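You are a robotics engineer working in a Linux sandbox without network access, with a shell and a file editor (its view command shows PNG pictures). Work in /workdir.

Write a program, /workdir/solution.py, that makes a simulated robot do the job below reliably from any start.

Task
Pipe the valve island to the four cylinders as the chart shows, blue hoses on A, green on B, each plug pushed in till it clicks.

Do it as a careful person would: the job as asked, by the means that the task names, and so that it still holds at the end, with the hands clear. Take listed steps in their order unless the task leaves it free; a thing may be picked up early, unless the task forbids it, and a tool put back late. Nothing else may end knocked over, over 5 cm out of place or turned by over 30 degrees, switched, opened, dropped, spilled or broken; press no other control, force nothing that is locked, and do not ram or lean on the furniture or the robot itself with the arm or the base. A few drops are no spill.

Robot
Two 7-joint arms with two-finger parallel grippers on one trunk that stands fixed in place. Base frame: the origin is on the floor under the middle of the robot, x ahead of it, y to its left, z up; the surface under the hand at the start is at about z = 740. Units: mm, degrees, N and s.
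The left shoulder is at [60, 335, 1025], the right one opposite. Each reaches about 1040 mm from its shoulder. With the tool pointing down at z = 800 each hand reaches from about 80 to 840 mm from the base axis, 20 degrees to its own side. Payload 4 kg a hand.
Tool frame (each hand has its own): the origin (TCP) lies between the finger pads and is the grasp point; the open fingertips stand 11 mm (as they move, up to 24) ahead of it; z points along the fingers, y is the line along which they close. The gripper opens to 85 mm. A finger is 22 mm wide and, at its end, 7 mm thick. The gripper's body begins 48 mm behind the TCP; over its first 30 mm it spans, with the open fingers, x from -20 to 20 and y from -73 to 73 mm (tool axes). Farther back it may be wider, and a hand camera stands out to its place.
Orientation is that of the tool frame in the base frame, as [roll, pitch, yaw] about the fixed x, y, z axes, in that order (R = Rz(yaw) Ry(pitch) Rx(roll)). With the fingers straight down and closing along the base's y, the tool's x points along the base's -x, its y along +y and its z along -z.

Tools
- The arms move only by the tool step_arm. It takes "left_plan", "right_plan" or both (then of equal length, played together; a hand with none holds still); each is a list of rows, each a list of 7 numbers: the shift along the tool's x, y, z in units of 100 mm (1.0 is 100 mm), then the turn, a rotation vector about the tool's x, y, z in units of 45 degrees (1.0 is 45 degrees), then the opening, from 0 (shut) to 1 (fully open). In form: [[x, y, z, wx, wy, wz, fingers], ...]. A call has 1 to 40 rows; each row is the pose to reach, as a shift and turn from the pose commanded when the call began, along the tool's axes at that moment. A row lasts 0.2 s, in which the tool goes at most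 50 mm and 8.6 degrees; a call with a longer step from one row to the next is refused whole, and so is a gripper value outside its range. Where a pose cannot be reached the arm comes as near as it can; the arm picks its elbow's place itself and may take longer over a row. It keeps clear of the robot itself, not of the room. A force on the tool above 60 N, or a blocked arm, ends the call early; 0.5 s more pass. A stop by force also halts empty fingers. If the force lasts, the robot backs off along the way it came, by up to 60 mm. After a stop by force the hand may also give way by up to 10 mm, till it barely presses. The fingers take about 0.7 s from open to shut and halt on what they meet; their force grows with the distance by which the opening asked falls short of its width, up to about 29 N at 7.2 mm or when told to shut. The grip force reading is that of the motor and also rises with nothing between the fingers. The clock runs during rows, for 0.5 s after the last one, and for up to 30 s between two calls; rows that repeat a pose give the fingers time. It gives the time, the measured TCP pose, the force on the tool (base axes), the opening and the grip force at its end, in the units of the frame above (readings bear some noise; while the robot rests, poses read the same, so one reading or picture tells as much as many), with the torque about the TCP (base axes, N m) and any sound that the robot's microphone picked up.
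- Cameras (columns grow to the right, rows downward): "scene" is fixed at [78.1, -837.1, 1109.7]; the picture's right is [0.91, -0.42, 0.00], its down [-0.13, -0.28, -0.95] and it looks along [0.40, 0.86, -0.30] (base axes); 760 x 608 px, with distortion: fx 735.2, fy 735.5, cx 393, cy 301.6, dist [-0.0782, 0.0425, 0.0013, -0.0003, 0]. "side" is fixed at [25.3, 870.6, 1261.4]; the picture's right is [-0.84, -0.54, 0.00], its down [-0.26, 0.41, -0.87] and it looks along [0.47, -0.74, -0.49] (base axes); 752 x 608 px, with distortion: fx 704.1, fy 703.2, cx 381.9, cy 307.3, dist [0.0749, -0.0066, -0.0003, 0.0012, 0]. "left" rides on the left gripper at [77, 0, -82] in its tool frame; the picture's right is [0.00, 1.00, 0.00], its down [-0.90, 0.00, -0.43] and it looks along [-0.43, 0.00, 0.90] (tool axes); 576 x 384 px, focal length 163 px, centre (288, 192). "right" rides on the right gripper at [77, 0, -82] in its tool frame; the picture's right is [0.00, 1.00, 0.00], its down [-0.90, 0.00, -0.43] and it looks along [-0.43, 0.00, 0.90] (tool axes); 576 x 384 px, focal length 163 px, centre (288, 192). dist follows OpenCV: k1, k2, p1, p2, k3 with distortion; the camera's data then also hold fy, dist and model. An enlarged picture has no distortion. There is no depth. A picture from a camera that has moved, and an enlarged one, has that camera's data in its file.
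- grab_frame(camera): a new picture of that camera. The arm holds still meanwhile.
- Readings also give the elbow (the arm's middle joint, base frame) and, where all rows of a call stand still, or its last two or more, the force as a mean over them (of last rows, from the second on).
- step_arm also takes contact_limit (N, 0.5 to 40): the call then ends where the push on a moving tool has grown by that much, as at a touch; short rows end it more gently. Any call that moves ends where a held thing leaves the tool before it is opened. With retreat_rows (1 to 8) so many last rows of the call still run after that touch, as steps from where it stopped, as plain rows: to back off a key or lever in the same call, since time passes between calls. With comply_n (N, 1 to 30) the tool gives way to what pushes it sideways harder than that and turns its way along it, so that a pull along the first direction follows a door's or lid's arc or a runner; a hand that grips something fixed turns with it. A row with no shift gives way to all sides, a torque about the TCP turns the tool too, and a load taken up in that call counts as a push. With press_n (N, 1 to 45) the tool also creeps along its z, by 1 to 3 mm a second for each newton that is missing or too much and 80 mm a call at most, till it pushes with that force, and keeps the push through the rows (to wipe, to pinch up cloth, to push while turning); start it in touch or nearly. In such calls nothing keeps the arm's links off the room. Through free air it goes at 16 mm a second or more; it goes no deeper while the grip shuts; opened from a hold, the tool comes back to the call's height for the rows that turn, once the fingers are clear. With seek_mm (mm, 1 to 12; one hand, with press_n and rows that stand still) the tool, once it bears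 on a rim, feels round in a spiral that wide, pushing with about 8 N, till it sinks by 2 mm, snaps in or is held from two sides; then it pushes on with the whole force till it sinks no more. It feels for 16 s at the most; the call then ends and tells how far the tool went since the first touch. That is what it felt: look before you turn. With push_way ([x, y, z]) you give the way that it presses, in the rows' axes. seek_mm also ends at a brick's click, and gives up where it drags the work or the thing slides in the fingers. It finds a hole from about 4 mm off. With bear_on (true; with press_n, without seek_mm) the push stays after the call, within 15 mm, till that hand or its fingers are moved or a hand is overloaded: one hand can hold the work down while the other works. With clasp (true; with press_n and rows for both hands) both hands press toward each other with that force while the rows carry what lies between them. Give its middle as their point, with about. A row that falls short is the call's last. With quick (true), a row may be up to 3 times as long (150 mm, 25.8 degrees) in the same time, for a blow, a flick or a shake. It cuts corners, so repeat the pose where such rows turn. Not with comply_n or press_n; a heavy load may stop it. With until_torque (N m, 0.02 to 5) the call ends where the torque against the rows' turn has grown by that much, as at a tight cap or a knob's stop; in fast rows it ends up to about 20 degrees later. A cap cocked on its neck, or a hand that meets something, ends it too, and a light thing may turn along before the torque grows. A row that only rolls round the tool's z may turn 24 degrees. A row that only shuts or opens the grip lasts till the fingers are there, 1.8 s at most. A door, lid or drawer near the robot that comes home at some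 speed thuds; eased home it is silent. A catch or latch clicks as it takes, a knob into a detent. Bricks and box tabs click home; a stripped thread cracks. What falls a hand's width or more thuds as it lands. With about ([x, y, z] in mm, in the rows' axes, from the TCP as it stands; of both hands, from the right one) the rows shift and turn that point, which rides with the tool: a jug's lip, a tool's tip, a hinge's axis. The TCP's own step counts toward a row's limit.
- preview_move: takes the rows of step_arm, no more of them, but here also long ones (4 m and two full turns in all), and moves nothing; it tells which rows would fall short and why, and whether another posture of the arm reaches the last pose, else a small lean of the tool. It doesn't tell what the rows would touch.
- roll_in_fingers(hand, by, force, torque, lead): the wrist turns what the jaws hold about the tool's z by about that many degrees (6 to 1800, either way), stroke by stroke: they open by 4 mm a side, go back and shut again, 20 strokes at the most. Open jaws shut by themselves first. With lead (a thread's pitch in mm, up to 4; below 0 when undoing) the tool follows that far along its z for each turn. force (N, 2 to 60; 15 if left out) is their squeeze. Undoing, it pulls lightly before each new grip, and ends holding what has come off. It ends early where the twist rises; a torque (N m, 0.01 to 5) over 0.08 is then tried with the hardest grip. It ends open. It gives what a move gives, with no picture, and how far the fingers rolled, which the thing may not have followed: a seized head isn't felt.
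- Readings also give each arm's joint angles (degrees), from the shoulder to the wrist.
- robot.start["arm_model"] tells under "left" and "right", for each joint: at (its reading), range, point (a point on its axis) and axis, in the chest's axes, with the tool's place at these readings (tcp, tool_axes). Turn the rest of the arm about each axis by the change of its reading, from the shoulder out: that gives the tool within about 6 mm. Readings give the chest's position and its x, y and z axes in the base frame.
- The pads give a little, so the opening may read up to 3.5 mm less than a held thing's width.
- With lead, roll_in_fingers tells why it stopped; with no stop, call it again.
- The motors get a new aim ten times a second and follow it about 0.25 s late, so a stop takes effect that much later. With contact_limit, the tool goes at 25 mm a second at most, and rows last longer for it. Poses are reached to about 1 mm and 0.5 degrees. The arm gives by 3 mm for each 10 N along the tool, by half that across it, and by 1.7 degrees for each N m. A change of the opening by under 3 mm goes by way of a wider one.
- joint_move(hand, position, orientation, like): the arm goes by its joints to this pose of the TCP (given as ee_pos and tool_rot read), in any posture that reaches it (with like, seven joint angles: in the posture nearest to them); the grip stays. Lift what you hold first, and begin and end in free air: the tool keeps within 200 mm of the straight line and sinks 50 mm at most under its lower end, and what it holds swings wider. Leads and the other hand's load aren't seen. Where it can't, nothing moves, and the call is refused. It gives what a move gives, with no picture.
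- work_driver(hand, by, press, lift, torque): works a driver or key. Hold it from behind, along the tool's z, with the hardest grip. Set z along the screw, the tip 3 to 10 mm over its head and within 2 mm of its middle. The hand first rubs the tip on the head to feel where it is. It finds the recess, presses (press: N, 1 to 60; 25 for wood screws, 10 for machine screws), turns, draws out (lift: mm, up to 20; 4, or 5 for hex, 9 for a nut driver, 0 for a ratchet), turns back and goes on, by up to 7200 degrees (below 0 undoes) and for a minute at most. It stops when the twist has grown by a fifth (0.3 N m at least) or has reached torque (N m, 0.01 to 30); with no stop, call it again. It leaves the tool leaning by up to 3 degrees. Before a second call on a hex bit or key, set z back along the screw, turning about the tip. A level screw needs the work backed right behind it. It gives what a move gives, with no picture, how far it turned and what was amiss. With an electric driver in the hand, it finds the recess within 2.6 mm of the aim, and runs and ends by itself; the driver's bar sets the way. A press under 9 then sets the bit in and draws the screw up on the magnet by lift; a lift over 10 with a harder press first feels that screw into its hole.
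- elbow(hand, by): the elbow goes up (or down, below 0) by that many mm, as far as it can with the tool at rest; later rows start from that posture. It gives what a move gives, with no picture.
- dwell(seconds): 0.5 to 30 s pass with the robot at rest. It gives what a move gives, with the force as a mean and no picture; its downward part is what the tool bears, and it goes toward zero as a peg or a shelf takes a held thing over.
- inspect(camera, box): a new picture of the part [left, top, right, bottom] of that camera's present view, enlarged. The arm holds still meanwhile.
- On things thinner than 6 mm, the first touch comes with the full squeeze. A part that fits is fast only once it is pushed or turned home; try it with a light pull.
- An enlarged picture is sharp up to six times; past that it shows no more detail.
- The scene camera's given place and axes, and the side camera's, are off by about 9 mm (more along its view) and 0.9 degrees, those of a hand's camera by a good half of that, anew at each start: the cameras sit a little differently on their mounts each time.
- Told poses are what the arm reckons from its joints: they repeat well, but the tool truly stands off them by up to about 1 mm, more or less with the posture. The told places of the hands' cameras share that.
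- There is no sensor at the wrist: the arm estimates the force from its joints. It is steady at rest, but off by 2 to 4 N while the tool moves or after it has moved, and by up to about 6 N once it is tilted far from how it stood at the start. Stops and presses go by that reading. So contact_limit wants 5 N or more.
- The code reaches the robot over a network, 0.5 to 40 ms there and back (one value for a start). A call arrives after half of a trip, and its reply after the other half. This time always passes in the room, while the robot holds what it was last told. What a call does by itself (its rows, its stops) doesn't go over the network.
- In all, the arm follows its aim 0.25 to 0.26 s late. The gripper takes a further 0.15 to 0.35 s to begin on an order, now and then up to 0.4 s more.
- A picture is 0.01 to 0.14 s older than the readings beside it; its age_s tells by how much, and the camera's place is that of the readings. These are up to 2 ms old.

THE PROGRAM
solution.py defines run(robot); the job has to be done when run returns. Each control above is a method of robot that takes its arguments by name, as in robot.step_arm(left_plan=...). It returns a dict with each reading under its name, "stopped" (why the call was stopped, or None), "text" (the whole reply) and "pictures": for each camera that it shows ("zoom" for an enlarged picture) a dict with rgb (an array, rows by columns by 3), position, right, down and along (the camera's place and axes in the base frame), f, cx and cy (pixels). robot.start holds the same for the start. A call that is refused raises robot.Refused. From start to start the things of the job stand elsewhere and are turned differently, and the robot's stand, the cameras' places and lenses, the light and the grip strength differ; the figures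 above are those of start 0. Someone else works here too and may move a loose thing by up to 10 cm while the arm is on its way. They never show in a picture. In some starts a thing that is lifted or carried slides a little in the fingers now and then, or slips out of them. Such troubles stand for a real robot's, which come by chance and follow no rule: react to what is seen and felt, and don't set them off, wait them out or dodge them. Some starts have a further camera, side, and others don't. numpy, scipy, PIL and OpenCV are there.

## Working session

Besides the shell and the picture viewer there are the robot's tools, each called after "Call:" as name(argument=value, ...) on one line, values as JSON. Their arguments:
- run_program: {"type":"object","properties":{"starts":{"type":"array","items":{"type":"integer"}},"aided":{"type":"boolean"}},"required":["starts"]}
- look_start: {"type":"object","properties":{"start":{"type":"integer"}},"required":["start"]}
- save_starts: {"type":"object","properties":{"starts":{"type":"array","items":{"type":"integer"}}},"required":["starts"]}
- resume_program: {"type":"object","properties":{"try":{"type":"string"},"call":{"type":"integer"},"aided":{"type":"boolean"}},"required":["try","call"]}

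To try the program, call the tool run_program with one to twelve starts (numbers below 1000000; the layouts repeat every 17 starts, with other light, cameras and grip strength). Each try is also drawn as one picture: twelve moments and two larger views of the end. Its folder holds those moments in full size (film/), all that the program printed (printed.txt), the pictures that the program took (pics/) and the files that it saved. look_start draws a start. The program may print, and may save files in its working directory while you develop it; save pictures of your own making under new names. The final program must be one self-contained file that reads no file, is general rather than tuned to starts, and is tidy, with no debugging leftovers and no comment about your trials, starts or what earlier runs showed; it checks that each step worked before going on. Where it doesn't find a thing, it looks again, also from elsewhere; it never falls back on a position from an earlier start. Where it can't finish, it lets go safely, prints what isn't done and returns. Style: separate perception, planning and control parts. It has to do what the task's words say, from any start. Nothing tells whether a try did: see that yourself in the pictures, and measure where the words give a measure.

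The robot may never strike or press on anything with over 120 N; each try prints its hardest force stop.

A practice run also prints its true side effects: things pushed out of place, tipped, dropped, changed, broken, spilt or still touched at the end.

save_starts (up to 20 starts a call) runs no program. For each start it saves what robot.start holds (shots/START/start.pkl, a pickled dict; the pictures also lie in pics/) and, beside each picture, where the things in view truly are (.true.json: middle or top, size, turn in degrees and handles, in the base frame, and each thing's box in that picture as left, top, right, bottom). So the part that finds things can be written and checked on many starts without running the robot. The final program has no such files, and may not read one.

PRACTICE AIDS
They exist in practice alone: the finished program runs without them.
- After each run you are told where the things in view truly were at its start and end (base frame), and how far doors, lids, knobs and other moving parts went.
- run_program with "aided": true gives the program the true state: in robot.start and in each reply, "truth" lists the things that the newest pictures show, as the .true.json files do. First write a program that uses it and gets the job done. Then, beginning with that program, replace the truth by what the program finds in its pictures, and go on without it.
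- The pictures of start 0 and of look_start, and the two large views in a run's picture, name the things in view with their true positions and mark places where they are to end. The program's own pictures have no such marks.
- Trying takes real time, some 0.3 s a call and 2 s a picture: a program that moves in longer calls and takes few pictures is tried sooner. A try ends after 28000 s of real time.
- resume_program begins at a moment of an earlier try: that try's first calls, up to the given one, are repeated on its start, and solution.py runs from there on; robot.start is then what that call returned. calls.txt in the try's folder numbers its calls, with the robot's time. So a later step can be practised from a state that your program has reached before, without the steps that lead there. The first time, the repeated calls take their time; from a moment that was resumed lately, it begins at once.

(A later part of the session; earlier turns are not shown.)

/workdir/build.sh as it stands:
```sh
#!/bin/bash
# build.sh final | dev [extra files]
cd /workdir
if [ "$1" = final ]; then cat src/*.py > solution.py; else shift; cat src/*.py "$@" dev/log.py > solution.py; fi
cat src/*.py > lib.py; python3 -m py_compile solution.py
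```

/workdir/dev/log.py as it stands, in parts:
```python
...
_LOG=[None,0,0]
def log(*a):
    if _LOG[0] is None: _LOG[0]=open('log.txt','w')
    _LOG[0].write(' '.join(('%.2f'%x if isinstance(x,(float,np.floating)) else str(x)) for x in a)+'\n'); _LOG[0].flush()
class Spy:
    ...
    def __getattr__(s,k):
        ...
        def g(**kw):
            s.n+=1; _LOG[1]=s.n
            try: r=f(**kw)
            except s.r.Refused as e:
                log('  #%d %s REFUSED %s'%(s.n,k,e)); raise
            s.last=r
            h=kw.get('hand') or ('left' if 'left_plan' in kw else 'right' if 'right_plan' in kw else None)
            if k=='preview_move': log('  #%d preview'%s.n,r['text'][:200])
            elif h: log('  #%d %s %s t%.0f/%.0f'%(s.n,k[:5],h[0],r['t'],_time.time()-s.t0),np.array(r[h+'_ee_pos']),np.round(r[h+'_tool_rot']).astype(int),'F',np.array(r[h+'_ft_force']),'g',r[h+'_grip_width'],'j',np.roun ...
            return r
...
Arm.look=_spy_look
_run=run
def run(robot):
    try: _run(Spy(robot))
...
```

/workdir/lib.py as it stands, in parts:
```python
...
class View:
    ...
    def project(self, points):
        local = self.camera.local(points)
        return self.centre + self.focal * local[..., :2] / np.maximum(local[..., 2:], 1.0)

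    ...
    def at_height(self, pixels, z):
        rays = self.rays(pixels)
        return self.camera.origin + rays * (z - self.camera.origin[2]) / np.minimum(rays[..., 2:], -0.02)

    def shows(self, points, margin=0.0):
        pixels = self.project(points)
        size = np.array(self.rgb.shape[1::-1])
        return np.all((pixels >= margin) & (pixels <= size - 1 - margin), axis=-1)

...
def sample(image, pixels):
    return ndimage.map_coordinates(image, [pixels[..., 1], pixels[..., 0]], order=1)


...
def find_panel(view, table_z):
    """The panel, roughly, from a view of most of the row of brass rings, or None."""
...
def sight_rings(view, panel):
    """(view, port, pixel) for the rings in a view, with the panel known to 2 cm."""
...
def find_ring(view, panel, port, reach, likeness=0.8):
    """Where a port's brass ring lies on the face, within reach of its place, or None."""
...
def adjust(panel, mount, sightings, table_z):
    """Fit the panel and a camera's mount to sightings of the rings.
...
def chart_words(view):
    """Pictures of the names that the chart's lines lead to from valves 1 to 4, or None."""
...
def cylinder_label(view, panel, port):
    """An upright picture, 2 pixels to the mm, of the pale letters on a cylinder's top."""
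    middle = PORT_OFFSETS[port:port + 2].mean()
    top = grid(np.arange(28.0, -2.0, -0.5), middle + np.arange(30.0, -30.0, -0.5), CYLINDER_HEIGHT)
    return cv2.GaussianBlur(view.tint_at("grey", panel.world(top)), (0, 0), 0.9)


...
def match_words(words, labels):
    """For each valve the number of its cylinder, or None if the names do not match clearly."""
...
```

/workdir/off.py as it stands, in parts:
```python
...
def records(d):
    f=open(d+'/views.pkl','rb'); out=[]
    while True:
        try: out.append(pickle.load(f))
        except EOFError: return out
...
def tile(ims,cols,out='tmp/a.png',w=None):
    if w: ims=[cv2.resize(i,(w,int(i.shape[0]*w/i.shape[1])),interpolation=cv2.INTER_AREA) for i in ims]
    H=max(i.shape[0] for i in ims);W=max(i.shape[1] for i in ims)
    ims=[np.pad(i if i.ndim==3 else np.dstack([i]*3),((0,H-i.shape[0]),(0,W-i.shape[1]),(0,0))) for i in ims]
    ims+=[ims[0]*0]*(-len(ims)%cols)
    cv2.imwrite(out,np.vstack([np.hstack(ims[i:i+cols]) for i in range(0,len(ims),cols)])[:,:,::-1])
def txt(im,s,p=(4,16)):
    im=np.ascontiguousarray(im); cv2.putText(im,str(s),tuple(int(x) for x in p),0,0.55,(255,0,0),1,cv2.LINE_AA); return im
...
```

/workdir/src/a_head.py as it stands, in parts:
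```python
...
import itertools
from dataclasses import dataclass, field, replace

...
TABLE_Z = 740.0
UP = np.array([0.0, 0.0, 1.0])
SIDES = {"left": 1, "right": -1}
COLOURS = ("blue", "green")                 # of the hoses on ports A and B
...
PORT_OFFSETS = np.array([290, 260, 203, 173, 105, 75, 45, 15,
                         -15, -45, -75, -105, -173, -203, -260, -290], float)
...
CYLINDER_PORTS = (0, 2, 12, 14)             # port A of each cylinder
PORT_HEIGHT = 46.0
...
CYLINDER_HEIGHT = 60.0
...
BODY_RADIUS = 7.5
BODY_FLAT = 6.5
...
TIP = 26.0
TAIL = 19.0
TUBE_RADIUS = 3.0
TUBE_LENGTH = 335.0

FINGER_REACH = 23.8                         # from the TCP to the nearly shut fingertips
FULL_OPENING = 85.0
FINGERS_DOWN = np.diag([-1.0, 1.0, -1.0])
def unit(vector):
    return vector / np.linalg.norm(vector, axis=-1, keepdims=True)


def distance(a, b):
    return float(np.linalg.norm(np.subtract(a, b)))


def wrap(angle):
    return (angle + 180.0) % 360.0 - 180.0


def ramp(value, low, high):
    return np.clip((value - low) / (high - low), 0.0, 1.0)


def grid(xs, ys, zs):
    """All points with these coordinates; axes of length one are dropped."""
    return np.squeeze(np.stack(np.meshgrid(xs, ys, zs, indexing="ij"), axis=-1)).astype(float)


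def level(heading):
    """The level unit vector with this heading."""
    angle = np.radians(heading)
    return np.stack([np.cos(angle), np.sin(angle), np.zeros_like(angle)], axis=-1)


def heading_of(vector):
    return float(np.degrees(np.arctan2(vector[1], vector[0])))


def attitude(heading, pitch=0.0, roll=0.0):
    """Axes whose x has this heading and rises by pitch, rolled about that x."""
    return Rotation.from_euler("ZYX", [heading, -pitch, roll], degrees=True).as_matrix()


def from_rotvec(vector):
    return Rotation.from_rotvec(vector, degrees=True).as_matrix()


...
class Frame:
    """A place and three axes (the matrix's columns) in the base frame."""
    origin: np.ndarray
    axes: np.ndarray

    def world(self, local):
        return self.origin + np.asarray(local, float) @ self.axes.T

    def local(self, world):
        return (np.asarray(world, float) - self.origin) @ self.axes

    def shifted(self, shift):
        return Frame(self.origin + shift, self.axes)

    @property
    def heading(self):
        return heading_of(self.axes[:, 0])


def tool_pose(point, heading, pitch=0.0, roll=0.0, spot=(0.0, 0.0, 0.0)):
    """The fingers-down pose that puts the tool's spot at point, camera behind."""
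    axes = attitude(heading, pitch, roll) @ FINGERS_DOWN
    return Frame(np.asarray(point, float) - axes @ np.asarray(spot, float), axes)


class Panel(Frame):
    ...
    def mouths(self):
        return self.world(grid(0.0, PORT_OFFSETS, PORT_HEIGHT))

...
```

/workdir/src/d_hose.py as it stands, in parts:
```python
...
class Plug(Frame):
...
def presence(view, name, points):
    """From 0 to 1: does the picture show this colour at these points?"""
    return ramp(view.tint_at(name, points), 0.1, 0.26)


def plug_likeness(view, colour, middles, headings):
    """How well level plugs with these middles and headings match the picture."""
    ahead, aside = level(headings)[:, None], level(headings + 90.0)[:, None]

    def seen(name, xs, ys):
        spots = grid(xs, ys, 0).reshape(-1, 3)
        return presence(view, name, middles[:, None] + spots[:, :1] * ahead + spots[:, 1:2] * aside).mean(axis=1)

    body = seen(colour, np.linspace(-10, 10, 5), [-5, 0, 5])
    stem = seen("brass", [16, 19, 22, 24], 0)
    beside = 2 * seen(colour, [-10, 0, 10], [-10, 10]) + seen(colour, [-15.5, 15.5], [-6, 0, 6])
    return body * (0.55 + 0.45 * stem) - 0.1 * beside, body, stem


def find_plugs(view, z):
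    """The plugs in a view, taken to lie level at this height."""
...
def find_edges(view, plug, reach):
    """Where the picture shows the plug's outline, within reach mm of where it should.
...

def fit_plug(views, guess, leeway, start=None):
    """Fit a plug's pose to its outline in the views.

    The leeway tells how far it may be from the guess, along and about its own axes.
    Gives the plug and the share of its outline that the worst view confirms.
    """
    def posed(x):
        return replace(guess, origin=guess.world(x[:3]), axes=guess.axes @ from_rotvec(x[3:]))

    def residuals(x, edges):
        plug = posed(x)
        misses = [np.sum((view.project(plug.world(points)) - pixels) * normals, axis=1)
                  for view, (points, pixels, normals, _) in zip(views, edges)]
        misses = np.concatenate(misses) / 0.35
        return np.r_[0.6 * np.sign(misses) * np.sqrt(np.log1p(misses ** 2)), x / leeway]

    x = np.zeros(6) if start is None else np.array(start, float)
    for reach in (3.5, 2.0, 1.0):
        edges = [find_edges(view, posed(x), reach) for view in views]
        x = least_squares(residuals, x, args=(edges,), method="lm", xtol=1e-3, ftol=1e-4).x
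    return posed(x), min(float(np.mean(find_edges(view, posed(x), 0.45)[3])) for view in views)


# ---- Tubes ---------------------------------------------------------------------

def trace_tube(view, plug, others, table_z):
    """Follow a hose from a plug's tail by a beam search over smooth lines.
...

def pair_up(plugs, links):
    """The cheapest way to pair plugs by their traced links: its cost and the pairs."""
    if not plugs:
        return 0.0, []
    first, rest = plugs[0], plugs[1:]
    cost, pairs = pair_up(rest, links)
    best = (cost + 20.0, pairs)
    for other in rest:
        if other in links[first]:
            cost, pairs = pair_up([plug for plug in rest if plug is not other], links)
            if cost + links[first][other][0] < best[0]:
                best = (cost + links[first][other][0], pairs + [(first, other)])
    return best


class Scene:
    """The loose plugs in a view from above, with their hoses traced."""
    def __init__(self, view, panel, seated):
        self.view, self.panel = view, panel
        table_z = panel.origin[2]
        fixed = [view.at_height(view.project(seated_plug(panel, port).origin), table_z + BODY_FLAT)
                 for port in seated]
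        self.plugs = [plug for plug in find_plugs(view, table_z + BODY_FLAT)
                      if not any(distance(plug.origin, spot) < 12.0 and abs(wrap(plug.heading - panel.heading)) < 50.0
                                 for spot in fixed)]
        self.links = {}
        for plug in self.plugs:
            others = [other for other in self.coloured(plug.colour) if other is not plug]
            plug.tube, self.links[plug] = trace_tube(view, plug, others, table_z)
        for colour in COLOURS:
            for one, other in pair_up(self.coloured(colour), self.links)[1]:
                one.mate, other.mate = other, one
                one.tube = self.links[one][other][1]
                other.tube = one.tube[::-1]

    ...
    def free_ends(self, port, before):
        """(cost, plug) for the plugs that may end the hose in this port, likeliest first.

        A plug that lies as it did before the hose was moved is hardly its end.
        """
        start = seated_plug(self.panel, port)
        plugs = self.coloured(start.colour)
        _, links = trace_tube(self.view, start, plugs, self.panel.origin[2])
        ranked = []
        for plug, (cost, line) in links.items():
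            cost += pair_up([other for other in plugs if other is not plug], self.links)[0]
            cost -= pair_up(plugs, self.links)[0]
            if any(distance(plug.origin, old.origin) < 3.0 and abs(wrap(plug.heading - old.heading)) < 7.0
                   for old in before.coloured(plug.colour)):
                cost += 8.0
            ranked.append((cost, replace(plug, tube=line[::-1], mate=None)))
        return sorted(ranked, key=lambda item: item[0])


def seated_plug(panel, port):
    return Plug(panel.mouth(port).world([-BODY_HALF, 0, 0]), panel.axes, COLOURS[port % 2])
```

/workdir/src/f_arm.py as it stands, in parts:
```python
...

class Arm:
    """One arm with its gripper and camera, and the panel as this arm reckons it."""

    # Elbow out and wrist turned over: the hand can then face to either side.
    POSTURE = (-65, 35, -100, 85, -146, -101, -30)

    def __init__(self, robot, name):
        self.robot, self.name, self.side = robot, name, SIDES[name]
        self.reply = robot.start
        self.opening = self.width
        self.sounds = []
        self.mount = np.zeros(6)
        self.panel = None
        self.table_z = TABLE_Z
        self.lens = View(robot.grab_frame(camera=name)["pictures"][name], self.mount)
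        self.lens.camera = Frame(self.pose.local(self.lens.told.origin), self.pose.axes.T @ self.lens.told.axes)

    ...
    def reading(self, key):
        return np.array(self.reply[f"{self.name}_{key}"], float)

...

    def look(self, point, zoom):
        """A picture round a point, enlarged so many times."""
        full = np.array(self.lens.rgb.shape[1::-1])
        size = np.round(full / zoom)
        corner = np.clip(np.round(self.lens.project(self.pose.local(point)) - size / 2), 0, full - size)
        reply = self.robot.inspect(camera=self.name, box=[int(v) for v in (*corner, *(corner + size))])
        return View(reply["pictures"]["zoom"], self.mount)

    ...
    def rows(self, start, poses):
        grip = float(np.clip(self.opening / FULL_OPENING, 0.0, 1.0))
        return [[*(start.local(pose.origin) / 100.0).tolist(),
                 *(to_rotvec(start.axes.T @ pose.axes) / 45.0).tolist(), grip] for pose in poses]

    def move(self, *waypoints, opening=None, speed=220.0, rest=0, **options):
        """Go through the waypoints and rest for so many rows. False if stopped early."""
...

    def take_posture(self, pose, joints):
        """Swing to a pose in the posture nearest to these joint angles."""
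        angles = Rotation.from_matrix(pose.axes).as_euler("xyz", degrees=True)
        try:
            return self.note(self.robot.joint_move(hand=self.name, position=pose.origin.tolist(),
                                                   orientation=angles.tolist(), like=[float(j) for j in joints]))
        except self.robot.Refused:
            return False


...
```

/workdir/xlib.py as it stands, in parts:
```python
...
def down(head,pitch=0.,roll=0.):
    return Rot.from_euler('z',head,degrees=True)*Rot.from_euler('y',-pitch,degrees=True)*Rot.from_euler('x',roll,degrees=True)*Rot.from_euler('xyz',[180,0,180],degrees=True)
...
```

```bash
cd /workdir
python3 - <<'E'
import re
p='src/a_head.py'; s=open(p).read()
s=s.replace('''    def shifted(self, shift):
        return Frame(self.origin + shift, self.axes)
''','''    def carry(self, local):
        """A frame given in this one, in the base frame."""
        return replace(local, origin=self.world(local.origin), axes=self.axes @ local.axes)

    def adopt(self, world):
        """A frame given in the base frame, in this one."""
        return replace(world, origin=self.local(world.origin), axes=self.axes.T @ world.axes)

    def shifted(self, shift):
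        return replace(self, origin=self.origin + shift)

    def advanced(self, x=0.0, z=0.0):
        return replace(self, origin=self.world([x, 0.0, z]))

    @property
    def pitch(self):
        return float(np.degrees(np.arcsin(self.axes[2, 0])))
''')
s=s.replace("TUBE_LENGTH = 335.0","TUBE_LENGTH = 337.0").replace("dataclass, field, replace","dataclass, replace")
s=s.replace("FULL_OPENING = 85.0","FINGER_THICKNESS = 7.0\nFINGER_HALF_WIDTH = 11.0\nFULL_OPENING = 85.0")
open(p,'w').write(s)

p='src/d_hose.py'; s=open(p).read()
s=s.replace('''def plug_likeness(''','''def any_hose(view, points):
    return np.max([presence(view, name, points) for name in (*COLOURS, "brass")], axis=0)


def plug_likeness(''')
a=s.index('def fit_plug('); b=s.index('# ---- Tubes')
s=s[:a]+'''def fit_plug(views, guess, leeway, reaches=(3.5, 2.0, 1.0)):
    """Fit a plug's pose, and the blur that fattens it, to its outline in the views.

    The leeway tells how far it may be from the guess, along and about its own axes.
    Gives the plug and the share of its outline that the worst view confirms.
    """
    def posed(x):
        return guess.carry(replace(guess, origin=x[:3], axes=from_rotvec(x[3:6])))

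    def residuals(x, edges):
        plug = posed(x)
        misses = [np.sum((view.project(plug.world(points)) - pixels) * normals, axis=1)
                  for view, (points, pixels, normals, _) in zip(views, edges)]
        misses = (np.concatenate(misses) + x[6]) / 0.35
        return np.r_[0.6 * np.sign(misses) * np.sqrt(np.log1p(misses ** 2)), x / np.r_[leeway, 0.25]]

    x = np.zeros(7)
    for reach in reaches:
        edges = [find_edges(view, posed(x), reach) for view in views]
        x = least_squares(residuals, x, args=(edges,), method="lm", xtol=1e-3, ftol=1e-4).x
    return posed(x), min(float(np.mean(find_edges(view, posed(x), 0.5)[3])) for view in views)


def find_again(view, plug, earlier):
    """The plug of an earlier view, at whatever height it lies, in this view; or None."""
    pixel = earlier.project(plug.origin)
    for rise in (0.0, 14.0, 28.0, 44.0, 60.0, 80.0):
        place = earlier.at_height(pixel, plug.origin[2] + rise)
        same = [other for other in find_plugs(view, place[2]) if other.colour == plug.colour
                and distance(other.origin, place) < 10.0 and abs(wrap(other.heading - plug.heading)) < 30.0]
        if same:
            return replace(plug, origin=same[0].origin, axes=same[0].axes)
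    return None


def measure_plug(above, behind, plug, table_z):
    """A plug's exact pose from two close views, or None if they do not agree."""
    heights = np.arange(max(plug.origin[2] - 24.0, table_z + BODY_FLAT), plug.origin[2] + 24.0, 1.5)
    places = np.array([above.at_height(above.project(plug.origin), z) for z in heights])
    scores = plug_likeness(behind, plug.colour, places, np.full(len(places), plug.heading))[0]
    plug = replace(plug, origin=places[scores > scores.max() - 0.03].mean(axis=0))
    plug, quality = fit_plug([above, behind], plug, [4, 4, 4, 8, 8, 8])
    if plug.origin[2] < table_z + BODY_FLAT + 2.0 and abs(plug.pitch) < 4.0:
        flat = replace(plug, origin=np.r_[plug.origin[:2], table_z + BODY_FLAT], axes=attitude(plug.heading))
        plug, _ = fit_plug([above], flat, [3, 3, 0.01, 0.1, 0.1, 5], (1.5, 1.0))
    return plug if quality > 0.4 else None


def measure_held(view, plug):
    """Where the plug now sits between the fingers, or None if it does not show."""
    found, quality = fit_plug([view], plug, [0.8, 0.8, 0.6, 15, 1.5, 1.0])
    if quality < 0.6 or distance(found.world([TIP, 0, 0]), plug.world([TIP, 0, 0])) > 2.0:
        for slide in (0.0, -7.0, 7.0):
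            other, other_quality = fit_plug([view], plug.advanced(slide), [5, 0.8, 2, 15, 8, 2], (5, 3.5, 2, 1))
            if other_quality > quality - 0.03 + 0.01 * abs(slide):
                found, quality = other, other_quality
    return found if quality > 0.3 else None


'''+s[b:]
s=s.replace('''def pair_up(''','''def find_tube(view, guess, colour):
    """The stretch of tube nearest to a guess of it, or None."""
    tries = grid(np.arange(-12.0, 12.1, 0.5), np.arange(-24.0, 25.0, 2.0), 0).reshape(-1, 3)
    frames = [Frame(guess.world([0, aside, 0]), attitude(guess.heading + turn)) for aside, turn, _ in tries]
    spots = grid(np.linspace(-12, 12, 9), [-2.5, 0, 2.5, -4.5, 4.5], 0)
    seen = presence(view, colour, np.array([frame.world(spots) for frame in frames])).mean(axis=1)
    scores = seen[:, :3].mean(axis=1) - seen[:, 3:].mean(axis=1) - 0.015 * np.abs(tries[:, 0])
    return frames[np.argmax(scores)] if scores.max() > 0.45 else None


def pair_up(''')
s=s.replace('''        self.view, self.panel = view, panel
''','''        self.view, self.panel, self.seated = view, panel, set(seated)
''')
s=s.replace('''        return sorted(ranked, key=lambda item: item[0])
''','''        return sorted(ranked, key=lambda item: item[0])

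    def stub(self, port):
        """A stand-in for a hidden plug, where the hose in this port goes out of sight."""
        start = seated_plug(self.panel, port)
        line = trace_tube(self.view, start, [], self.panel.origin[2])[0][::-1]
        return Plug(line[0], attitude(heading_of(line[0] - line[1])), start.colour, line).advanced(TAIL)

    def room(self, but=None):
        """A function that tells how far points lie from every hose but that of one plug."""
        step, corner = 2.0, np.array([-320.0, -680.0])
        table = self.panel.world(grid(np.arange(corner[0], 160.0, step), np.arange(corner[1], 680.0, step), 5.0))
        taken = any_hose(self.view, table) > 0.5
        if but is not None:
            ends = [plug.world(grid(np.arange(-TAIL, TIP, 4.0), [-4, 4], 0)).reshape(-1, 3)
                    for plug in (but, but.mate) if plug is not None]
            taken[taken] = cKDTree(np.vstack([but.tube, *ends])[:, :2]).query(table[taken][:, :2])[0] > 8.5
        free = ndimage.distance_transform_edt(~taken & self.view.shows(table)) * step
        return lambda points: sample(free.T, (self.panel.local(points)[..., :2] - corner) / step)
''')
open(p,'w').write(s)
E
cat > src/e_plan.py <<'E'


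# =============================================================================
# Planning
# =============================================================================

CARRY_HEIGHT = 67.0                         # of the fingertips, over plugs and cylinders
WORK_DEPTH = 245.0                          # of the table before the face, less a margin
WORK_HALF_WIDTH = 560.0
GRIP_SETBACK = 3.0                          # of the fingers from a plug's middle
PLUG_OPENING = 21.0

# The gripper's half depth and half width at some heights over the fingertips.
GRIPPER_SLICES = np.array([(0, 11, 18), (10, 11, 18), (11, 11, 24.5), (37, 13, 24.5),
                           (51, 19, 43), (72, 20, 55), (93, 38, 64), (140, 80, 64)])
GRIPPER_POINTS = np.vstack([
    grid([-1, 0, 1], np.linspace(-1, 1, 7), 1).reshape(-1, 3)
    * [*(np.interp(height, GRIPPER_SLICES[:, 0], half) for half in GRIPPER_SLICES.T[1:]), FINGER_REACH - height]
    for height in np.arange(0.0, 141.0, 4.0)])

# The manifold, its valves, the chart and the cylinders as boxes in the panel's frame.
FIXTURES = [((0, -125, -50), (110, 125, 61)), ((5, -117, -50), (110, 117, 88)), ((130, -240, -50), (300, 240, 280))] + [
    ((0, PORT_OFFSETS[port] - 44, -50), (105, PORT_OFFSETS[port] + 14, CYLINDER_HEIGHT)) for port in CYLINDER_PORTS]

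# Leans of the tool as (pitch, roll), the most upright first.
LEANS = sorted(itertools.product((0, 10, 20), (0, 5, -5, 10, -10, 15, -15, 20, -20, 25, -25, 30, -30)),
               key=lambda lean: 1.6 * lean[0] + abs(lean[1]))


def gripper_gap(scene, pose):
    """How near the gripper comes to the fixtures and the seated plugs."""
    plugs = [((-45, PORT_OFFSETS[port] - 8, 38), (0, PORT_OFFSETS[port] + 8, 54)) for port in scene.seated]
    low, high = np.moveaxis(np.array(FIXTURES + plugs, float), 1, 0)
    points = scene.panel.local(pose.world(GRIPPER_POINTS))[:, None]
    return float(np.maximum(low - points, points - high).max(axis=2).min())


def plan_grips(scene, handle, radius):
    """The tool poses that pinch a plug's body or a tube, clear of the fixtures."""
    height = handle.origin[2] - scene.panel.origin[2]
    perched = height > CYLINDER_HEIGHT
    grips = []
    for lean, roll in LEANS:
        pitch = lean + max(handle.pitch, -8.0)
        corner = (FINGER_HALF_WIDTH * abs(np.sin(np.radians(pitch)))
                  + (radius + FINGER_THICKNESS) * abs(np.sin(np.radians(roll))))
        depth = min(5.0 if perched else 5.7, height - corner - 0.5 + 0.03 * abs(roll))
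        pose = tool_pose(handle.origin, handle.heading, pitch, roll, (0, 0, FINGER_REACH - depth))
        if depth > (-0.5 if radius > TUBE_RADIUS else 0.9) and all(
                gripper_gap(scene, pose.advanced(z=-back)) > (-1.0 if perched else 2.0) for back in (0, 25, 50)):
            grips.append(pose)
    return grips


def plug_grips(scene, plug):
    return plan_grips(scene, plug.advanced(-GRIP_SETBACK), BODY_RADIUS)


def crowded(view, handle, radius):
    """Whether another hose lies where the fingers would come down."""
    blur = 2.0 + 1.2 * view.camera.local(handle.origin)[2] / view.focal
    across = np.arange(radius + blur, radius + 10.1, 1.0)
    flat = Frame(handle.origin, attitude(handle.heading))
    return np.sum(any_hose(view, flat.world(grid(np.arange(-11, 12), np.r_[-across, across], 0))) > 0.6) > 10


def plug_crowded(view, plug):
    return crowded(view, plug.advanced(-GRIP_SETBACK), BODY_RADIUS)


def count_near(places, place):
    return sum(distance(place[:2], other[:2]) < 15.0 for other in places)


def choose_start(scene, links, side, setbacks):
    """The plug to begin a hose with and its port, or None.

    The hoses nearest to the face go first and make the widest, shallowest bows,
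    so that no bow comes to lie on a loose hose. The setbacks are places where a try failed.
    """
    choices = []
    for plug, link in itertools.product(scene.plugs, links):
        if plug.colour != COLOURS[link[0] % 2]:
            continue
        tube = scene.panel.local(np.vstack([plug.origin, plug.tube]))
        port = max(link) if tube[-1, 1] > tube[0, 1] else min(link)
        middle = tube[0] + unit(tube[-1] - tube[0]) * TUBE_LENGTH / 2
        hindered = plug_crowded(scene.view, plug) or not plug_grips(scene, plug)
        cost = (-middle[0] / 100.0
                + 3.0 * (np.ptp(PORT_OFFSETS[list(link)]) < max(np.ptp(PORT_OFFSETS[list(other)]) for other in links
                                                                if other[0] % 2 == link[0] % 2))
                + 20.0 * (side * middle[1] < 0.0) + 0.3 * (plug.mate is None) + 0.45 * (port == link[1])
                + 0.6 * hindered + 0.5 * count_near(setbacks, plug.origin))
        choices.append((cost, plug, port))
    return min(choices, key=lambda choice: choice[0], default=None)


def free_spot(scene, side):
    """A bare place on the table beside the row."""
    spots = grid(np.arange(-160, 61, 10), side * np.arange(370, 521, 10), 0).reshape(-1, 3)
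    merit = np.minimum(scene.room()(scene.panel.world(spots)), 55.0) - 0.02 * np.linalg.norm(spots, axis=1)
    return scene.panel.world(spots[np.argmax(merit)])


def lifted(panel, pose):
    """The pose drawn back along the fingers to the height for carrying."""
    rise = max(panel.origin[2] + CARRY_HEIGHT + FINGER_REACH - pose.origin[2], 25.0)
    return pose.advanced(z=rise / pose.axes[2, 2])


def presenting(held, mouth, gap):
    """The tool pose that holds the plug in line with a port, its tip so far before it."""
    upright = mouth.axes @ FINGERS_DOWN
    turn, _ = Rotation.align_vectors([mouth.axes[:, 0], UP], [upright @ held.axes[:, 0], UP], [1e4, 1.0])
    axes = turn.as_matrix() @ upright
    return Frame(mouth.world([-gap, 0, 0]) - axes @ held.world([TIP, 0, 0]), axes)


def carry_path(panel, grip, goal):
    """Waypoints from a grip to a pose before a port, over the plugs that are seated."""
    def before_face(pose, depth):
        return pose.shifted(-panel.axes[:, 0] * max(panel.local(pose.origin)[0] + depth, 0.0))

    start, end = lifted(panel, grip), lifted(panel, goal)
    return [start, before_face(start, 75.0), before_face(end, 75.0), end, goal]


@dataclass
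class Shift:
    """Take a hose by a handle and move it so that a plug comes to lie free."""
    handle: Frame
    radius: float
    goal: Frame


def hose_handles(scene, plug, anchored):
    """(frame, radius, length of hose from the plug) for places to take its hose by."""
    handles = [(plug.advanced(-GRIP_SETBACK), BODY_RADIUS, 0.0)]
    line = plug.tube
    for i in range(3, len(line) - (14 if anchored else 3), 2):
        place = np.r_[line[i, :2], scene.panel.origin[2] + TUBE_RADIUS]
        heading = (heading_of(line[i - 2] - line[i + 2]) + 90.0) % 180.0 - 90.0
        handles.append((Frame(place, attitude(heading)), TUBE_RADIUS, distance(place, plug.origin)))
    if plug.mate is not None:
        handles.append((plug.mate.advanced(-GRIP_SETBACK), BODY_RADIUS, TUBE_LENGTH))
    return [(handle, radius, length) for handle, radius, length in handles
            if presence(scene.view, plug.colour, handle.world(grid([-5, 0, 5], [-1, 1], 0))).mean() > 0.3
            and not crowded(scene.view, handle, radius) and plan_grips(scene, handle, radius)]


def plan_shift(scene, plug, anchor, setbacks):
    """The best shift of a hose that frees its plug, or None.

    The handle swings round the plug and then draws it along. The plug follows a
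    pull well, but a push or a sideways move only from a handle close to it.
    The anchor is the port that holds the hose's other end, if any.
    """
    panel, room = scene.panel, scene.room(but=plug)
    turns, ways, lengths = grid(np.arange(-60, 61, 15), np.arange(0, 360, 15), np.arange(30, 211, 15)).reshape(-1, 3).T
    landings = plug.origin + lengths[:, None] * level(ways)
    headings = plug.heading + turns

    def trespass(points):
        x, y = np.abs(panel.local(points) - [200.0, 0, 0]).T[:2] - [[200.0], [0.0]]
        return np.maximum.reduce([np.minimum(70.0 - x, 365.0 - y), x - WORK_DEPTH, y - WORK_HALF_WIDTH, 0.0 * x])

    clearance = np.min([room(landings + x * level(headings)) for x in (-14, -3, 8, 16)], axis=0)
    landing_cost = (6.0 * (1.0 - ramp(clearance, 10.0, 22.0)) + 1.5 * (1.0 - ramp(clearance, 22.0, 36.0))
                    + trespass(landings) / 5.0 + lengths / 100.0 + np.abs(turns) / 150.0
                    + np.maximum(np.abs(wrap(headings - panel.heading)) - 105.0, 0.0) / 10.0)
    best, best_cost = None, np.inf
    for handle, radius, length in hose_handles(scene, plug, anchor is not None):
        arm = handle.origin - plug.origin
        outward = heading_of(arm) + turns
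        goals = landings + np.linalg.norm(arm[:2]) * level(outward)
        along, across = lengths * level(ways - outward).T[:2]
        lag = np.minimum(np.abs(across), length ** 3 / 30000.0) + np.maximum(-along, 0.0) * length / 300.0
        cost = (landing_cost + lag / 8.0 + trespass(goals) + length / 200.0
                + 2.0 * count_near(setbacks, handle.origin))
        if anchor is not None:
            span = np.linalg.norm(goals - panel.mouth(anchor).world([-60, 0, 0]), axis=1)
            cost = cost + np.maximum(span - (TUBE_LENGTH - length - 35.0), 0.0) / 3.0
        i = np.argmin(cost)
        if cost[i] < best_cost:
            goal = Frame(np.r_[goals[i, :2], panel.origin[2] + radius + 1.5], attitude(handle.heading + turns[i]))
            best, best_cost = Shift(handle, radius, goal), cost[i]
    return best if best_cost < 40.0 else None
E
python3 - <<'E'
p='/workdir/src/f_arm.py'; s=open(p).read()
s=s.replace('''        self.table_z = TABLE_Z
''','')
s=s.replace("Frame(self.pose.local(self.lens.told.origin), self.pose.axes.T @ self.lens.told.axes)","self.pose.adopt(self.lens.told)")
s=s.replace('''    def look(self''','''    @property
    def table_z(self):
        return TABLE_Z if self.panel is None else self.panel.origin[2]

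    def look(self''')
s=s.replace('''    def take_posture(self, pose, joints):
        """Swing to a pose in the posture nearest to these joint angles."""
''','''    def pinch(self, opening):
        return self.move(self.pose, opening=opening, rest=1)

    def reaches(self, *waypoints):
        plan = {f"{self.name}_plan": self.rows(self.pose, waypoints)}
        return "fall short" not in self.robot.preview_move(**plan)["text"]

    def visit(self, point, heading, pitch=0.0, spot=(0.0, 0.0, 0.0), opening=None):
        """Bring a spot of the tool to a point in free air, leaning if the reach needs it."""
        for lean, roll in ((0, 0), (0, 12), (0, -12), (14, 0), (14, 14), (14, -14), (-12, 0), (0, 24), (0, -24)):
            pose = tool_pose(point, heading, pitch + lean, roll, spot)
            if self.reaches(pose):
                return self.move(pose, opening=opening, rest=1)
        return False

    def rise(self):
        """Draw the fingers back till they are above everything on the table."""
        pose = self.pose
        rise = self.table_z + SAFE_HEIGHT - pose.origin[2]
        if rise > 3.0:
            self.move(pose.advanced(z=rise / pose.axes[2, 2]), speed=150.0)

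    def park(self, afresh=False):
        """Go out of the way; afresh, also into the working posture."""
        self.rise()
        pose = tool_pose([390.0, self.side * 500.0, 1110.0], 0.0)
        if afresh or not self.reaches(pose):
            return self.take_posture(pose, self.POSTURE)
        return self.move(pose)

    def take_posture(self, pose, joints):
        """Swing to a pose in the posture nearest to these joint angles."""
''')
s=s.replace('''class Arm:''','''SAFE_HEIGHT = 122.0                         # of the TCP over the table, clear of the valves


class Arm:''')
s=s.rstrip()+'\n'
open(p,'w').write(s)
E
cat > src/g_skills.py <<'E'


# ---- Getting to know the place -------------------------------------------------

OVERVIEWS = ((-160, 220, 430), (-130, 380, 400), (-150, 60, 400), (-230, 260, 360), (-150, -130, 400))


def survey(arm, seated, attempt=0):
    """The arm's side of the table from above; each attempt looks from another place."""
    x, y, z = OVERVIEWS[attempt % len(OVERVIEWS)]
    place = arm.panel.world([x, arm.side * y, z])
    arm.rise()
    if not arm.visit(place, arm.panel.heading, spot=arm.lens.camera.origin, opening=PLUG_OPENING):
        arm.park(afresh=True)
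        arm.visit(place, arm.panel.heading, spot=arm.lens.camera.origin, opening=PLUG_OPENING)
    return Scene(arm.look(arm.panel.world([x + 40, arm.side * y, 0]), 2.0), arm.panel, seated)


def spot_panel(arm):
    """Find the row of ports roughly."""
    for x, y in ((400, 0), (400, 120), (400, -120), (480, 0), (320, 0), (540, 60)):
        if arm.visit([x, y, 1030.0], 0.0, 32.0, opening=FULL_OPENING):
            arm.panel = find_panel(arm.look([x + 170.0, y, TABLE_Z + PORT_HEIGHT], 1.6), TABLE_Z)
            if arm.panel is not None:
                return True
    return False


def feel_table(arm):
    """Measure the table's height with a light touch."""
    spot = free_spot(survey(arm, (), attempt=1), arm.side)
    touch = tool_pose(spot + FINGER_REACH * UP, arm.panel.heading)
    if arm.reaches(touch.shifted(100.0 * UP), touch):
        arm.move(touch.shifted(100.0 * UP), touch.shifted(25.0 * UP), opening=15.0)
        if not arm.move(touch.shifted(-25.0 * UP), speed=10.0, contact_limit=7.0):
            arm.panel = arm.panel.shifted((arm.pose.origin[2] - touch.origin[2]) * UP)
        arm.rise()


def calibrate(arm):
    """Fit the panel and the camera's mount to views of the rings from several sides."""
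    sightings, headings = [], set()
    for y, heading in ((130, 0), (130, -70), (130, 70), (60, 0), (200, -50), (60, 50), (200, 0)):
        panel = arm.panel
        if arm.visit(panel.world([-95, arm.side * y, 100]), panel.heading + heading, opening=FULL_OPENING):
            seen = sight_rings(arm.look(panel.world([0, arm.side * y, PORT_HEIGHT]), 2.0), panel)
            if len(seen) >= 3:
                sightings += seen
                headings.add(np.sign(heading))
        if len(headings) == 3:
            panel, mount, miss = adjust(panel, arm.mount, sightings, arm.table_z)
            if miss < 1.5:
                arm.panel, arm.mount = panel, mount
                return True
    return False


def read_labels(arm, attempt):
    """Pictures of the labels on this arm's two cylinders, by their ports A."""
    panel, y = arm.panel, arm.side * 231.0
    arm.rise()
    arm.visit(panel.world([-10 - 25 * attempt, y - 30 * attempt * arm.side, 160]), panel.heading, 10.0 + 10.0 * attempt,
              opening=FULL_OPENING)
    view = arm.look(panel.world([5, y, 55]), 3.0)
    return {port: cylinder_label(view, panel, port) for port in CYLINDER_PORTS if PORT_OFFSETS[port] * y > 0}


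def read_chart(arm, attempt):
    """Pictures of the chart's four names, or None."""
    panel = arm.panel
    places = ((-10, 0, 280, 52), (-40, 70, 300, 50), (-30, -60, 240, 58), (-70, 0, 300, 56))
    for x, y, z, pitch in places[attempt:] + places[:attempt]:
        if arm.visit(panel.world([x, arm.side * y, z]), panel.heading, pitch, opening=FULL_OPENING):
            words = chart_words(arm.look(panel.world([170, 0, 110]), 1.6))
            if words is not None:
                return words
    return None


# ---- Handling a hose -----------------------------------------------------------

def look_down(arm, thing):
    """A close view from straight above, or None if it is out of reach."""
    if arm.visit(thing.origin + 200.0 * UP, thing.heading, spot=arm.lens.camera.origin):
        return arm.look(thing.origin, 3.5)
    return None


def examine(arm, scene, plug):
    """A plug's exact pose and a view of it from above; None if it is no longer there."""
    above = look_down(arm, plug)
    plug = above and find_again(above, plug, scene.view)
    if plug is None or not arm.visit(plug.origin + 115.0 * UP, plug.heading):
        return None, above
    return measure_plug(above, arm.look(plug.origin, 5.0), plug, arm.table_z), above


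def take(arm, grip, radius):
    """Come down on a handle and shut the fingers. False, with the hand clear, if that fails."""
    opening = PLUG_OPENING + 2.0 * (radius - BODY_RADIUS)
    if arm.move(grip.advanced(z=-100.0), grip.advanced(z=-20.0), opening=opening, speed=150.0, rest=1):
        arm.move(grip, speed=25.0, contact_limit=10.0)
        if grip.local(arm.pose.origin)[2] > -3.8:
            arm.pinch(0.0)
            if 1.72 * radius - 2.5 < arm.width < 2.0 * radius + 1.5:
                return True
    let_go(arm, opening)
    return False


def let_go(arm, opening=PLUG_OPENING):
    if arm.opening != opening:
        arm.pinch(opening)
    arm.rise()


def set_down(arm, pose):
    """Carry what the hand holds to a pose on the table and let go of it there."""
    path = carry_path(arm.panel, arm.pose, pose)
    if arm.move(*path[:-1], pose.advanced(z=-22.0), speed=120.0):
        arm.move(pose, speed=25.0, contact_limit=7.0)
    let_go(arm, arm.width + 5.0)


def shift_hose(arm, scene, shift, colour):
    """Carry out a shift. False if its handle could not be taken."""
    if shift.radius == BODY_RADIUS:
        plug, view = examine(arm, scene, shift.handle.advanced(GRIP_SETBACK))
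        handle = plug and plug.advanced(-GRIP_SETBACK)
    else:
        view = look_down(arm, shift.handle)
        handle = view and find_tube(view, shift.handle, colour)
    if handle is None or crowded(view, handle, shift.radius):
        return False
    for grip in plan_grips(scene, handle, shift.radius)[:8]:
        goal = shift.goal.carry(Frame(handle.origin, attitude(handle.heading, handle.pitch)).adopt(grip))
        if arm.reaches(grip, *carry_path(arm.panel, grip, goal)):
            if not take(arm, grip, shift.radius):
                return False
            set_down(arm, goal)
            return True
    return False


def line_up(arm, held, port):
    """Aim the held plug at a port by sight. Gives the plug in the tool's frame and the port's mouth."""
    mouth = arm.panel.mouth(port)
    for _ in range(3):
        if not arm.move(presenting(held, mouth, 8.0), speed=30.0, rest=1):
            break
        view = arm.look(mouth.world([-24, 0, 0]), 4.0)
        plug = measure_held(view, arm.pose.carry(held))
        if plug is None:
            break
        ring = find_ring(view, arm.panel, port, 5.0, likeness=0.6)
        if ring is not None:
            sight = unit(ring - view.camera.origin)
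            mouth = replace(mouth, origin=ring + sight * (sight @ (arm.panel.mouths[port] - ring)))
        before, held = held, arm.pose.adopt(plug)
        if -held.origin[0] < -0.5 or -held.origin[0] > 14.0 or abs(held.pitch) > 28.0:
            break
        if distance(held.world([TIP, 0, 0]), before.world([TIP, 0, 0])) < 2.5:
            return held, mouth
    return None, mouth


def enter(arm, held, mouth):
    """Bring the stem into the bore, feeling for it if the tip meets the rim."""
    def depth():
        return mouth.local(arm.pose.carry(held).world([TIP, 0, 0]))[0]

    arm.move(presenting(held, mouth, 2.5), speed=20.0, rest=1)
    arm.move(presenting(held, mouth, 1.0), presenting(held, mouth, -7.0), speed=10.0, contact_limit=8.0)
    if depth() < 4.0 and arm.width > 10.0:
        arm.move(arm.pose, rest=1, press_n=16.0, seek_mm=4.0, push_way=(mouth.axes[:, 0] @ arm.pose.axes).tolist())
    return depth() >= 4.0 and arm.width > 10.0


def push_home(arm, held, mouth):
    """Push the plug till it clicks, then try it with a light pull."""
    inward = mouth.axes[:, 0]
    for force in (17.0, 23.0, 30.0):
        arm.move(arm.pose.shifted(26.0 * inward), speed=12.0, contact_limit=force)
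        home = arm.pose
        press = max(-arm.reading("ft_force") @ inward, 0.0)
        arm.move(home.shifted(-(0.4 * press + 4.5) * inward), speed=20.0, rest=2)
        if (home.origin - arm.pose.origin) @ inward < 2.5 and "snap" in " ".join(arm.sounds):
            arm.move(arm.pose.shifted(2.5 * inward))
            return True
        if arm.width < 10.0:
            break
    return False


def seat(arm, plug, grip, port):
    """Carry the gripped plug to its port and seat it. If that fails, put it back."""
    held = arm.pose.adopt(replace(plug, axes=attitude(plug.heading, plug.pitch)))
    held.origin[1] = 0.0
    arm.sounds.clear()
    goal = presenting(held, arm.panel.mouth(port), 15.0)
    if arm.move(*carry_path(arm.panel, arm.pose, goal), speed=150.0):
        for _ in range(3):
            held, mouth = line_up(arm, held, port)
            if held is None:
                break
            if enter(arm, held, mouth) and push_home(arm, held, mouth):
                let_go(arm, 19.5)
                return True
            if arm.width < 10.0:
                break
            arm.move(presenting(held, mouth, 13.0), speed=20.0, contact_limit=20.0)
    if arm.width > 10.0:
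        set_down(arm, grip.advanced(z=-1.5))
    else:
        let_go(arm)
    return False
E
cat > src/h_job.py <<'E'


# =============================================================================
# The job
# =============================================================================

ROUNDS_PER_HOSE = 12


class Job:
    def __init__(self, robot):
        self.arms = [Arm(robot, name) for name in SIDES]
        self.links = []                     # (valve port, cylinder port) for each hose
        self.seated = set()

    def get_ready(self):
        """Find the panel, calibrate both cameras on it and read which ports belong together."""
        for arm in self.arms:
            arm.park(afresh=True)
        for attempt in range(3):
            labels = {}
            for arm, other in zip(self.arms[::-1], self.arms):
                other.park()
                if not arm.mount.any():
                    arm.panel = other.panel if other.mount.any() else None
                    if arm.panel is None and not spot_panel(arm):
                        continue
                    feel_table(arm)
                    if not calibrate(arm):
                        continue
                labels.update(read_labels(arm, attempt))
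            words = read_chart(self.arms[0], attempt) if len(labels) == len(CYLINDER_PORTS) else None
            order = words and match_words(words, [labels[port] for port in CYLINDER_PORTS])
            if order:
                self.links = [(valve + b, CYLINDER_PORTS[cylinder] + b)
                              for valve, cylinder in zip(VALVE_PORTS, order) for b in (0, 1)]
                return True
        return False

    def open_links(self, arm):
        return [link for link in self.links
                if PORT_OFFSETS[link[1]] * arm.side > 0 and not self.seated.issuperset(link)]

    def pipe_side(self, arm):
        """Fit the hoses of the cylinders on this arm's side, looking afresh before each move."""
        setbacks, before, attempt = [], None, 0
        for _ in range(ROUNDS_PER_HOSE * len(self.open_links(arm))):
            links = self.open_links(arm)
            if not links:
                return
            scene = survey(arm, self.seated, attempt)
            anchor, port = next((ports for link in links for ports in (link, link[::-1])
                                 if ports[0] in self.seated), (None, None))
            searched, sure = attempt >= len(OVERVIEWS), True
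            if anchor is None:
                cost, plug, port = choose_start(scene, links, arm.side, setbacks) or (np.inf, None, None)
                plug, before = plug if cost < 20.0 or searched else None, scene
            else:
                ends = scene.free_ends(anchor, before) + [(45.0, None)] * 2
                sure = ends[1][0] - ends[0][0] > 6.0
                plug = ends[0][1] if sure or attempt else None
                if plug is None and searched:
                    plug = scene.stub(anchor)
            if plug is None:
                attempt += 1
            elif sure and self.fit(arm, scene, plug, port, anchor, setbacks):
                setbacks, attempt = [], 0
            elif not sure and self.make_room(arm, scene, plug, anchor, setbacks):
                attempt = 0

    def fit(self, arm, scene, seen, port, anchor, setbacks):
        """Seat a plug in a port. One that cannot be gripped where it lies is moved instead."""
        plug, view = examine(arm, scene, seen)
        grips = [] if plug is None or plug_crowded(view, plug) else plug_grips(scene, plug)
        for grip in grips[:8] if count_near(setbacks, seen.origin) < 3 else ():
            goal = presenting(grip.adopt(plug), arm.panel.mouth(port), 0.0)
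            if arm.reaches(grip, *carry_path(arm.panel, grip, goal)):
                if take(arm, grip, BODY_RADIUS) and seat(arm, plug, grip, port):
                    self.seated.add(port)
                    return True
                break
        else:
            if count_near(setbacks, seen.origin) or (plug is not None and anchor is not None):
                self.make_room(arm, scene, seen, anchor, setbacks)
        setbacks.append(seen.origin)
        return False

    @staticmethod
    def make_room(arm, scene, plug, anchor, setbacks):
        for _ in range(3):
            shift = plan_shift(scene, plug, anchor, setbacks)
            if shift is None:
                break
            setbacks.append(shift.handle.origin)
            if shift_hose(arm, scene, shift, plug.colour):
                return True
        return False

    def do(self):
        if not self.get_ready():
            return
        for arm, other in zip(self.arms, self.arms[::-1]):
            other.park()
            self.pipe_side(arm)

    def finish(self):
        for arm in self.arms:
            arm.park()
        print("open", [link for arm in self.arms for link in self.open_links(arm)])


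def run(robot):
    job = Job(robot)
    job.do()
    job.finish()
E
python3 - <<'E'
p='/workdir/dev/log.py'; s=open(p).read()
s=s.replace("if k=='preview_move': log('  #%d preview'%s.n,r['text'][:200])","if k=='preview_move':\n                if 'short' in r['text']: log('  #%d preview'%s.n,r['text'][22:130])")
s=s.replace("_run=run\n",'''def _f(x):
    if isinstance(x,Shift): return 'Shift(%s r%.0f -> %s)'%(_f(x.handle),x.radius,_f(x.goal))
    if isinstance(x,Frame):
        o=x.origin if _P[0] is None or x.origin[2]<500 or isinstance(x,Panel) else _P[0].local(x.origin)
        return '%s<%.1f %.1f %.1f h%.1f p%.1f>'%(getattr(x,'colour','')[:1],*o,x.heading,x.pitch)
    if isinstance(x,Scene): return 'Scene#%d(%d plugs,%d paired)'%(x.view.n,len(x.plugs),sum(p.mate is not None for p in x.plugs))
    if isinstance(x,View): return '#%d'%x.n
    if isinstance(x,(list,tuple)): return '('+','.join(_f(y) for y in x[:4])+')'
    if isinstance(x,(float,np.floating)): return '%.2f'%x
    if isinstance(x,np.ndarray) and x.size>8: return 'arr'
    return str(x)
_P=[None]
def _trace(name,owner=None,extra=None):
    f=getattr(owner,name) if owner else globals()[name]
    def g(*a,**k):
        if a and isinstance(a[0],Arm): _P[0]=a[0].panel
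        r=f(*a,**k); log('@%d'%_LOG[1],name,_f(r),_f(extra(*a)) if extra else ''); return r
    if owner: setattr(owner,name,g)
    else: globals()[name]=g
for _n in 'survey adjust match_words read_chart choose_start examine plan_shift shift_hose enter push_home find_tube'.split(): _trace(_n)
_trace('feel_table',extra=lambda a:a.panel); _trace('spot_panel',extra=lambda a:a.panel)
_trace('take',extra=lambda a,g,r:(a.width,g.local(a.pose.origin),'roll',float(np.degrees(np.arcsin(g.axes[2,1])))))
_trace('line_up',extra=lambda a,h,p:(h,p)); _trace('seat',extra=lambda *a:a[3]); _trace('free_ends',Scene)
_fin=Job.finish
def _finish(job):
    a=job.arms[1]
    if a.panel is not None and a.robot.start.get('truth') is not None:
        a.rise(); a.visit(a.panel.world([-170,0,400]),0,spot=a.lens.camera.origin); a.look(a.panel.world([-90,0,0]),2.0)
        T=a.robot.last['truth']; T=T['things'] if isinstance(T,dict) else T; got=[]
        for t in T:
            if 'air hose' in t['name']: got.append([t['name'][0]])
            elif 'plug' in t['name'] and got:
                c=a.panel.local(t['centre']); p=int(np.argmin(abs(PORT_OFFSETS-c[1]))); got[-1].append(p if np.linalg.norm(c-[-8.5,PORT_OFFSETS[p],46])<3 else -1)
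        want={('bg'[l[0]%2],*sorted(l)) for l in [(4,2),(5,3),(6,0),(7,1),(8,14),(9,15),(10,12),(11,13)]}
        got={(g[0],*sorted(g[1:])) for g in got}
        log('@ RESULT','OK' if got==want else 'BAD %s'%sorted(got-want))
    _fin(job)
Job.finish=_finish
_run=run
''')
open(p,'w').write(s)
E
./build.sh dev && python3 -c "import solution"
```

```text
(no output)
```

```bash
cd /workdir && cat >> off.py <<'E'
def draw_shift(im,v,plug,sh):
    P=lambda x:tuple(np.round(v.project(x)).astype(int).tolist())
    if sh is None: return im
    cv2.arrowedLine(im,P(sh.handle.origin),P(sh.goal.origin),(255,0,0),2)
    q=sh.goal.carry(sh.handle.adopt(plug)); cv2.line(im,P(q.world([-19,0,0])),P(q.world([26,0,0])),(255,255,0),3)
    return im
E
cat > t5.py <<'E'
from off import *
ims=[]
for s in (1,2,3,5,6,7,8,9,10,16):
    R=records('runs/007_start%d'%s)
    for k,side,links in ((-15,1,[(4,2),(5,3),(6,0),(7,1)]),(-5,-1,[(8,14),(9,15),(10,12),(11,13)])):
        v=view(R[k]); t=time.time(); sc=Scene(v,v.panel,[]); t1=time.time()
        c,p,port=choose_start(sc,links,side,[]); t2=time.time()
        im=v.rgb.copy(); out=[]
        for q in sc.plugs:
            if not q.mate: continue
            g=plug_grips(sc,q); cr=plug_crowded(v,q)
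            roll=g and round(np.degrees(np.arcsin(g[0].axes[2,1])))
            if cr or roll!=0: out.append((v.panel.local(q.origin)[:2].round().tolist(),int(cr),roll))
            if cr or not g: draw_shift(im,v,q,plan_shift(sc,q,None,[]))
        print(s,side,'%.1f %.1f %.1f'%(t1-t,t2-t1,time.time()-t2),'%.2f'%c,v.panel.local(p.origin)[:2].round(),port,out)
        if (im!=v.rgb).any(): ims.append(txt(im,s))
tile(ims,3,w=500)
E
python3 t5.py
```

```text
1 1 3.2 0.8 0.3 0.35 [-63.  47.] 7 [([-63.0, 47.0], 0, 5)]
1 -1 3.7 0.9 0.3 0.07 [-21.  16.] 9 [([-21.0, 16.0], 0, -25), ([-25.0, -121.0], 0, -25)]
2 1 3.8 0.8 0.9 0.22 [-63.  57.] 7 [([-10.0, 90.0], 1, []), ([-238.0, -50.0], 1, 0)]
2 -1 3.4 0.8 0.2 0.53 [-41. -49.] 9 [([-41.0, -49.0], 0, -15)]
3 1 3.0 0.8 0.3 0.79 [-48.  64.] 7 [([-48.0, 64.0], 0, 10)]
3 -1 3.1 0.7 0.6 0.62 [ -26. -114.] 8 [([-199.0, -52.0], 1, 0), ([-26.0, -114.0], 0, -20)]
5 1 2.8 0.7 0.9 0.37 [-50.  96.] 7 [([-200.0, 111.0], 1, 0), ([-133.0, 391.0], 1, 0), ([-50.0, 96.0], 0, 5)]
5 -1 2.8 0.8 0.7 0.23 [-19. -56.] 8 [([-160.0, -49.0], 1, 0), ([-51.0, -8.0], 0, -5), ([-19.0, -56.0], 0, -30)]
6 1 3.0 0.8 0.3 0.37 [-31.  43.] 7 [([-31.0, 43.0], 0, 20)]
6 -1 2.9 0.8 0.8 0.32 [ -22. -548.] 14 [([-31.0, -54.0], 0, -20), ([-57.0, -423.0], 1, 0), ([-213.0, -379.0], 1, 0)]
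7 1 3.2 1.0 0.4 0.41 [-48.  78.] 7 [([-48.0, 78.0], 0, 10)]
7 -1 3.0 0.8 0.6 1.04 [-123. -122.] 9 [([-148.0, -351.0], 1, 0)]
8 1 3.7 0.9 0.6 0.23 [-29.  83.] 6 [([-29.0, 83.0], 0, 20), ([-70.0, 411.0], 1, 0)]
8 -1 3.7 0.9 0.4 0.43 [-59. -37.] 9 [([-59.0, -37.0], 0, -5)]
9 1 3.3 0.9 0.6 0.35 [-21.  37.] 7 [([-21.0, 37.0], 0, 25), ([-17.0, 96.0], 1, [])]
9 -1 3.5 0.7 1.0 0.23 [-37. -68.] 9 [([-37.0, -68.0], 0, -15), ([-156.0, -113.0], 1, 0), ([-127.0, -34.0], 1, 0)]
10 1 3.3 0.9 0.3 0.24 [-19.  89.] 7 [([-19.0, 89.0], 0, 30)]
10 -1 3.2 0.7 0.6 0.29 [-43. -18.] 9 [([-43.0, -18.0], 0, -10), ([-189.0, -350.0], 1, 0)]
16 1 3.6 1.8 0.3 0.32 [-21.  35.] 7 [([-45.0, 138.0], 0, 5), ([-21.0, 35.0], 0, 25)]
16 -1 4.1 0.9 0.4 0.78 [-117. -118.] 8 []
```

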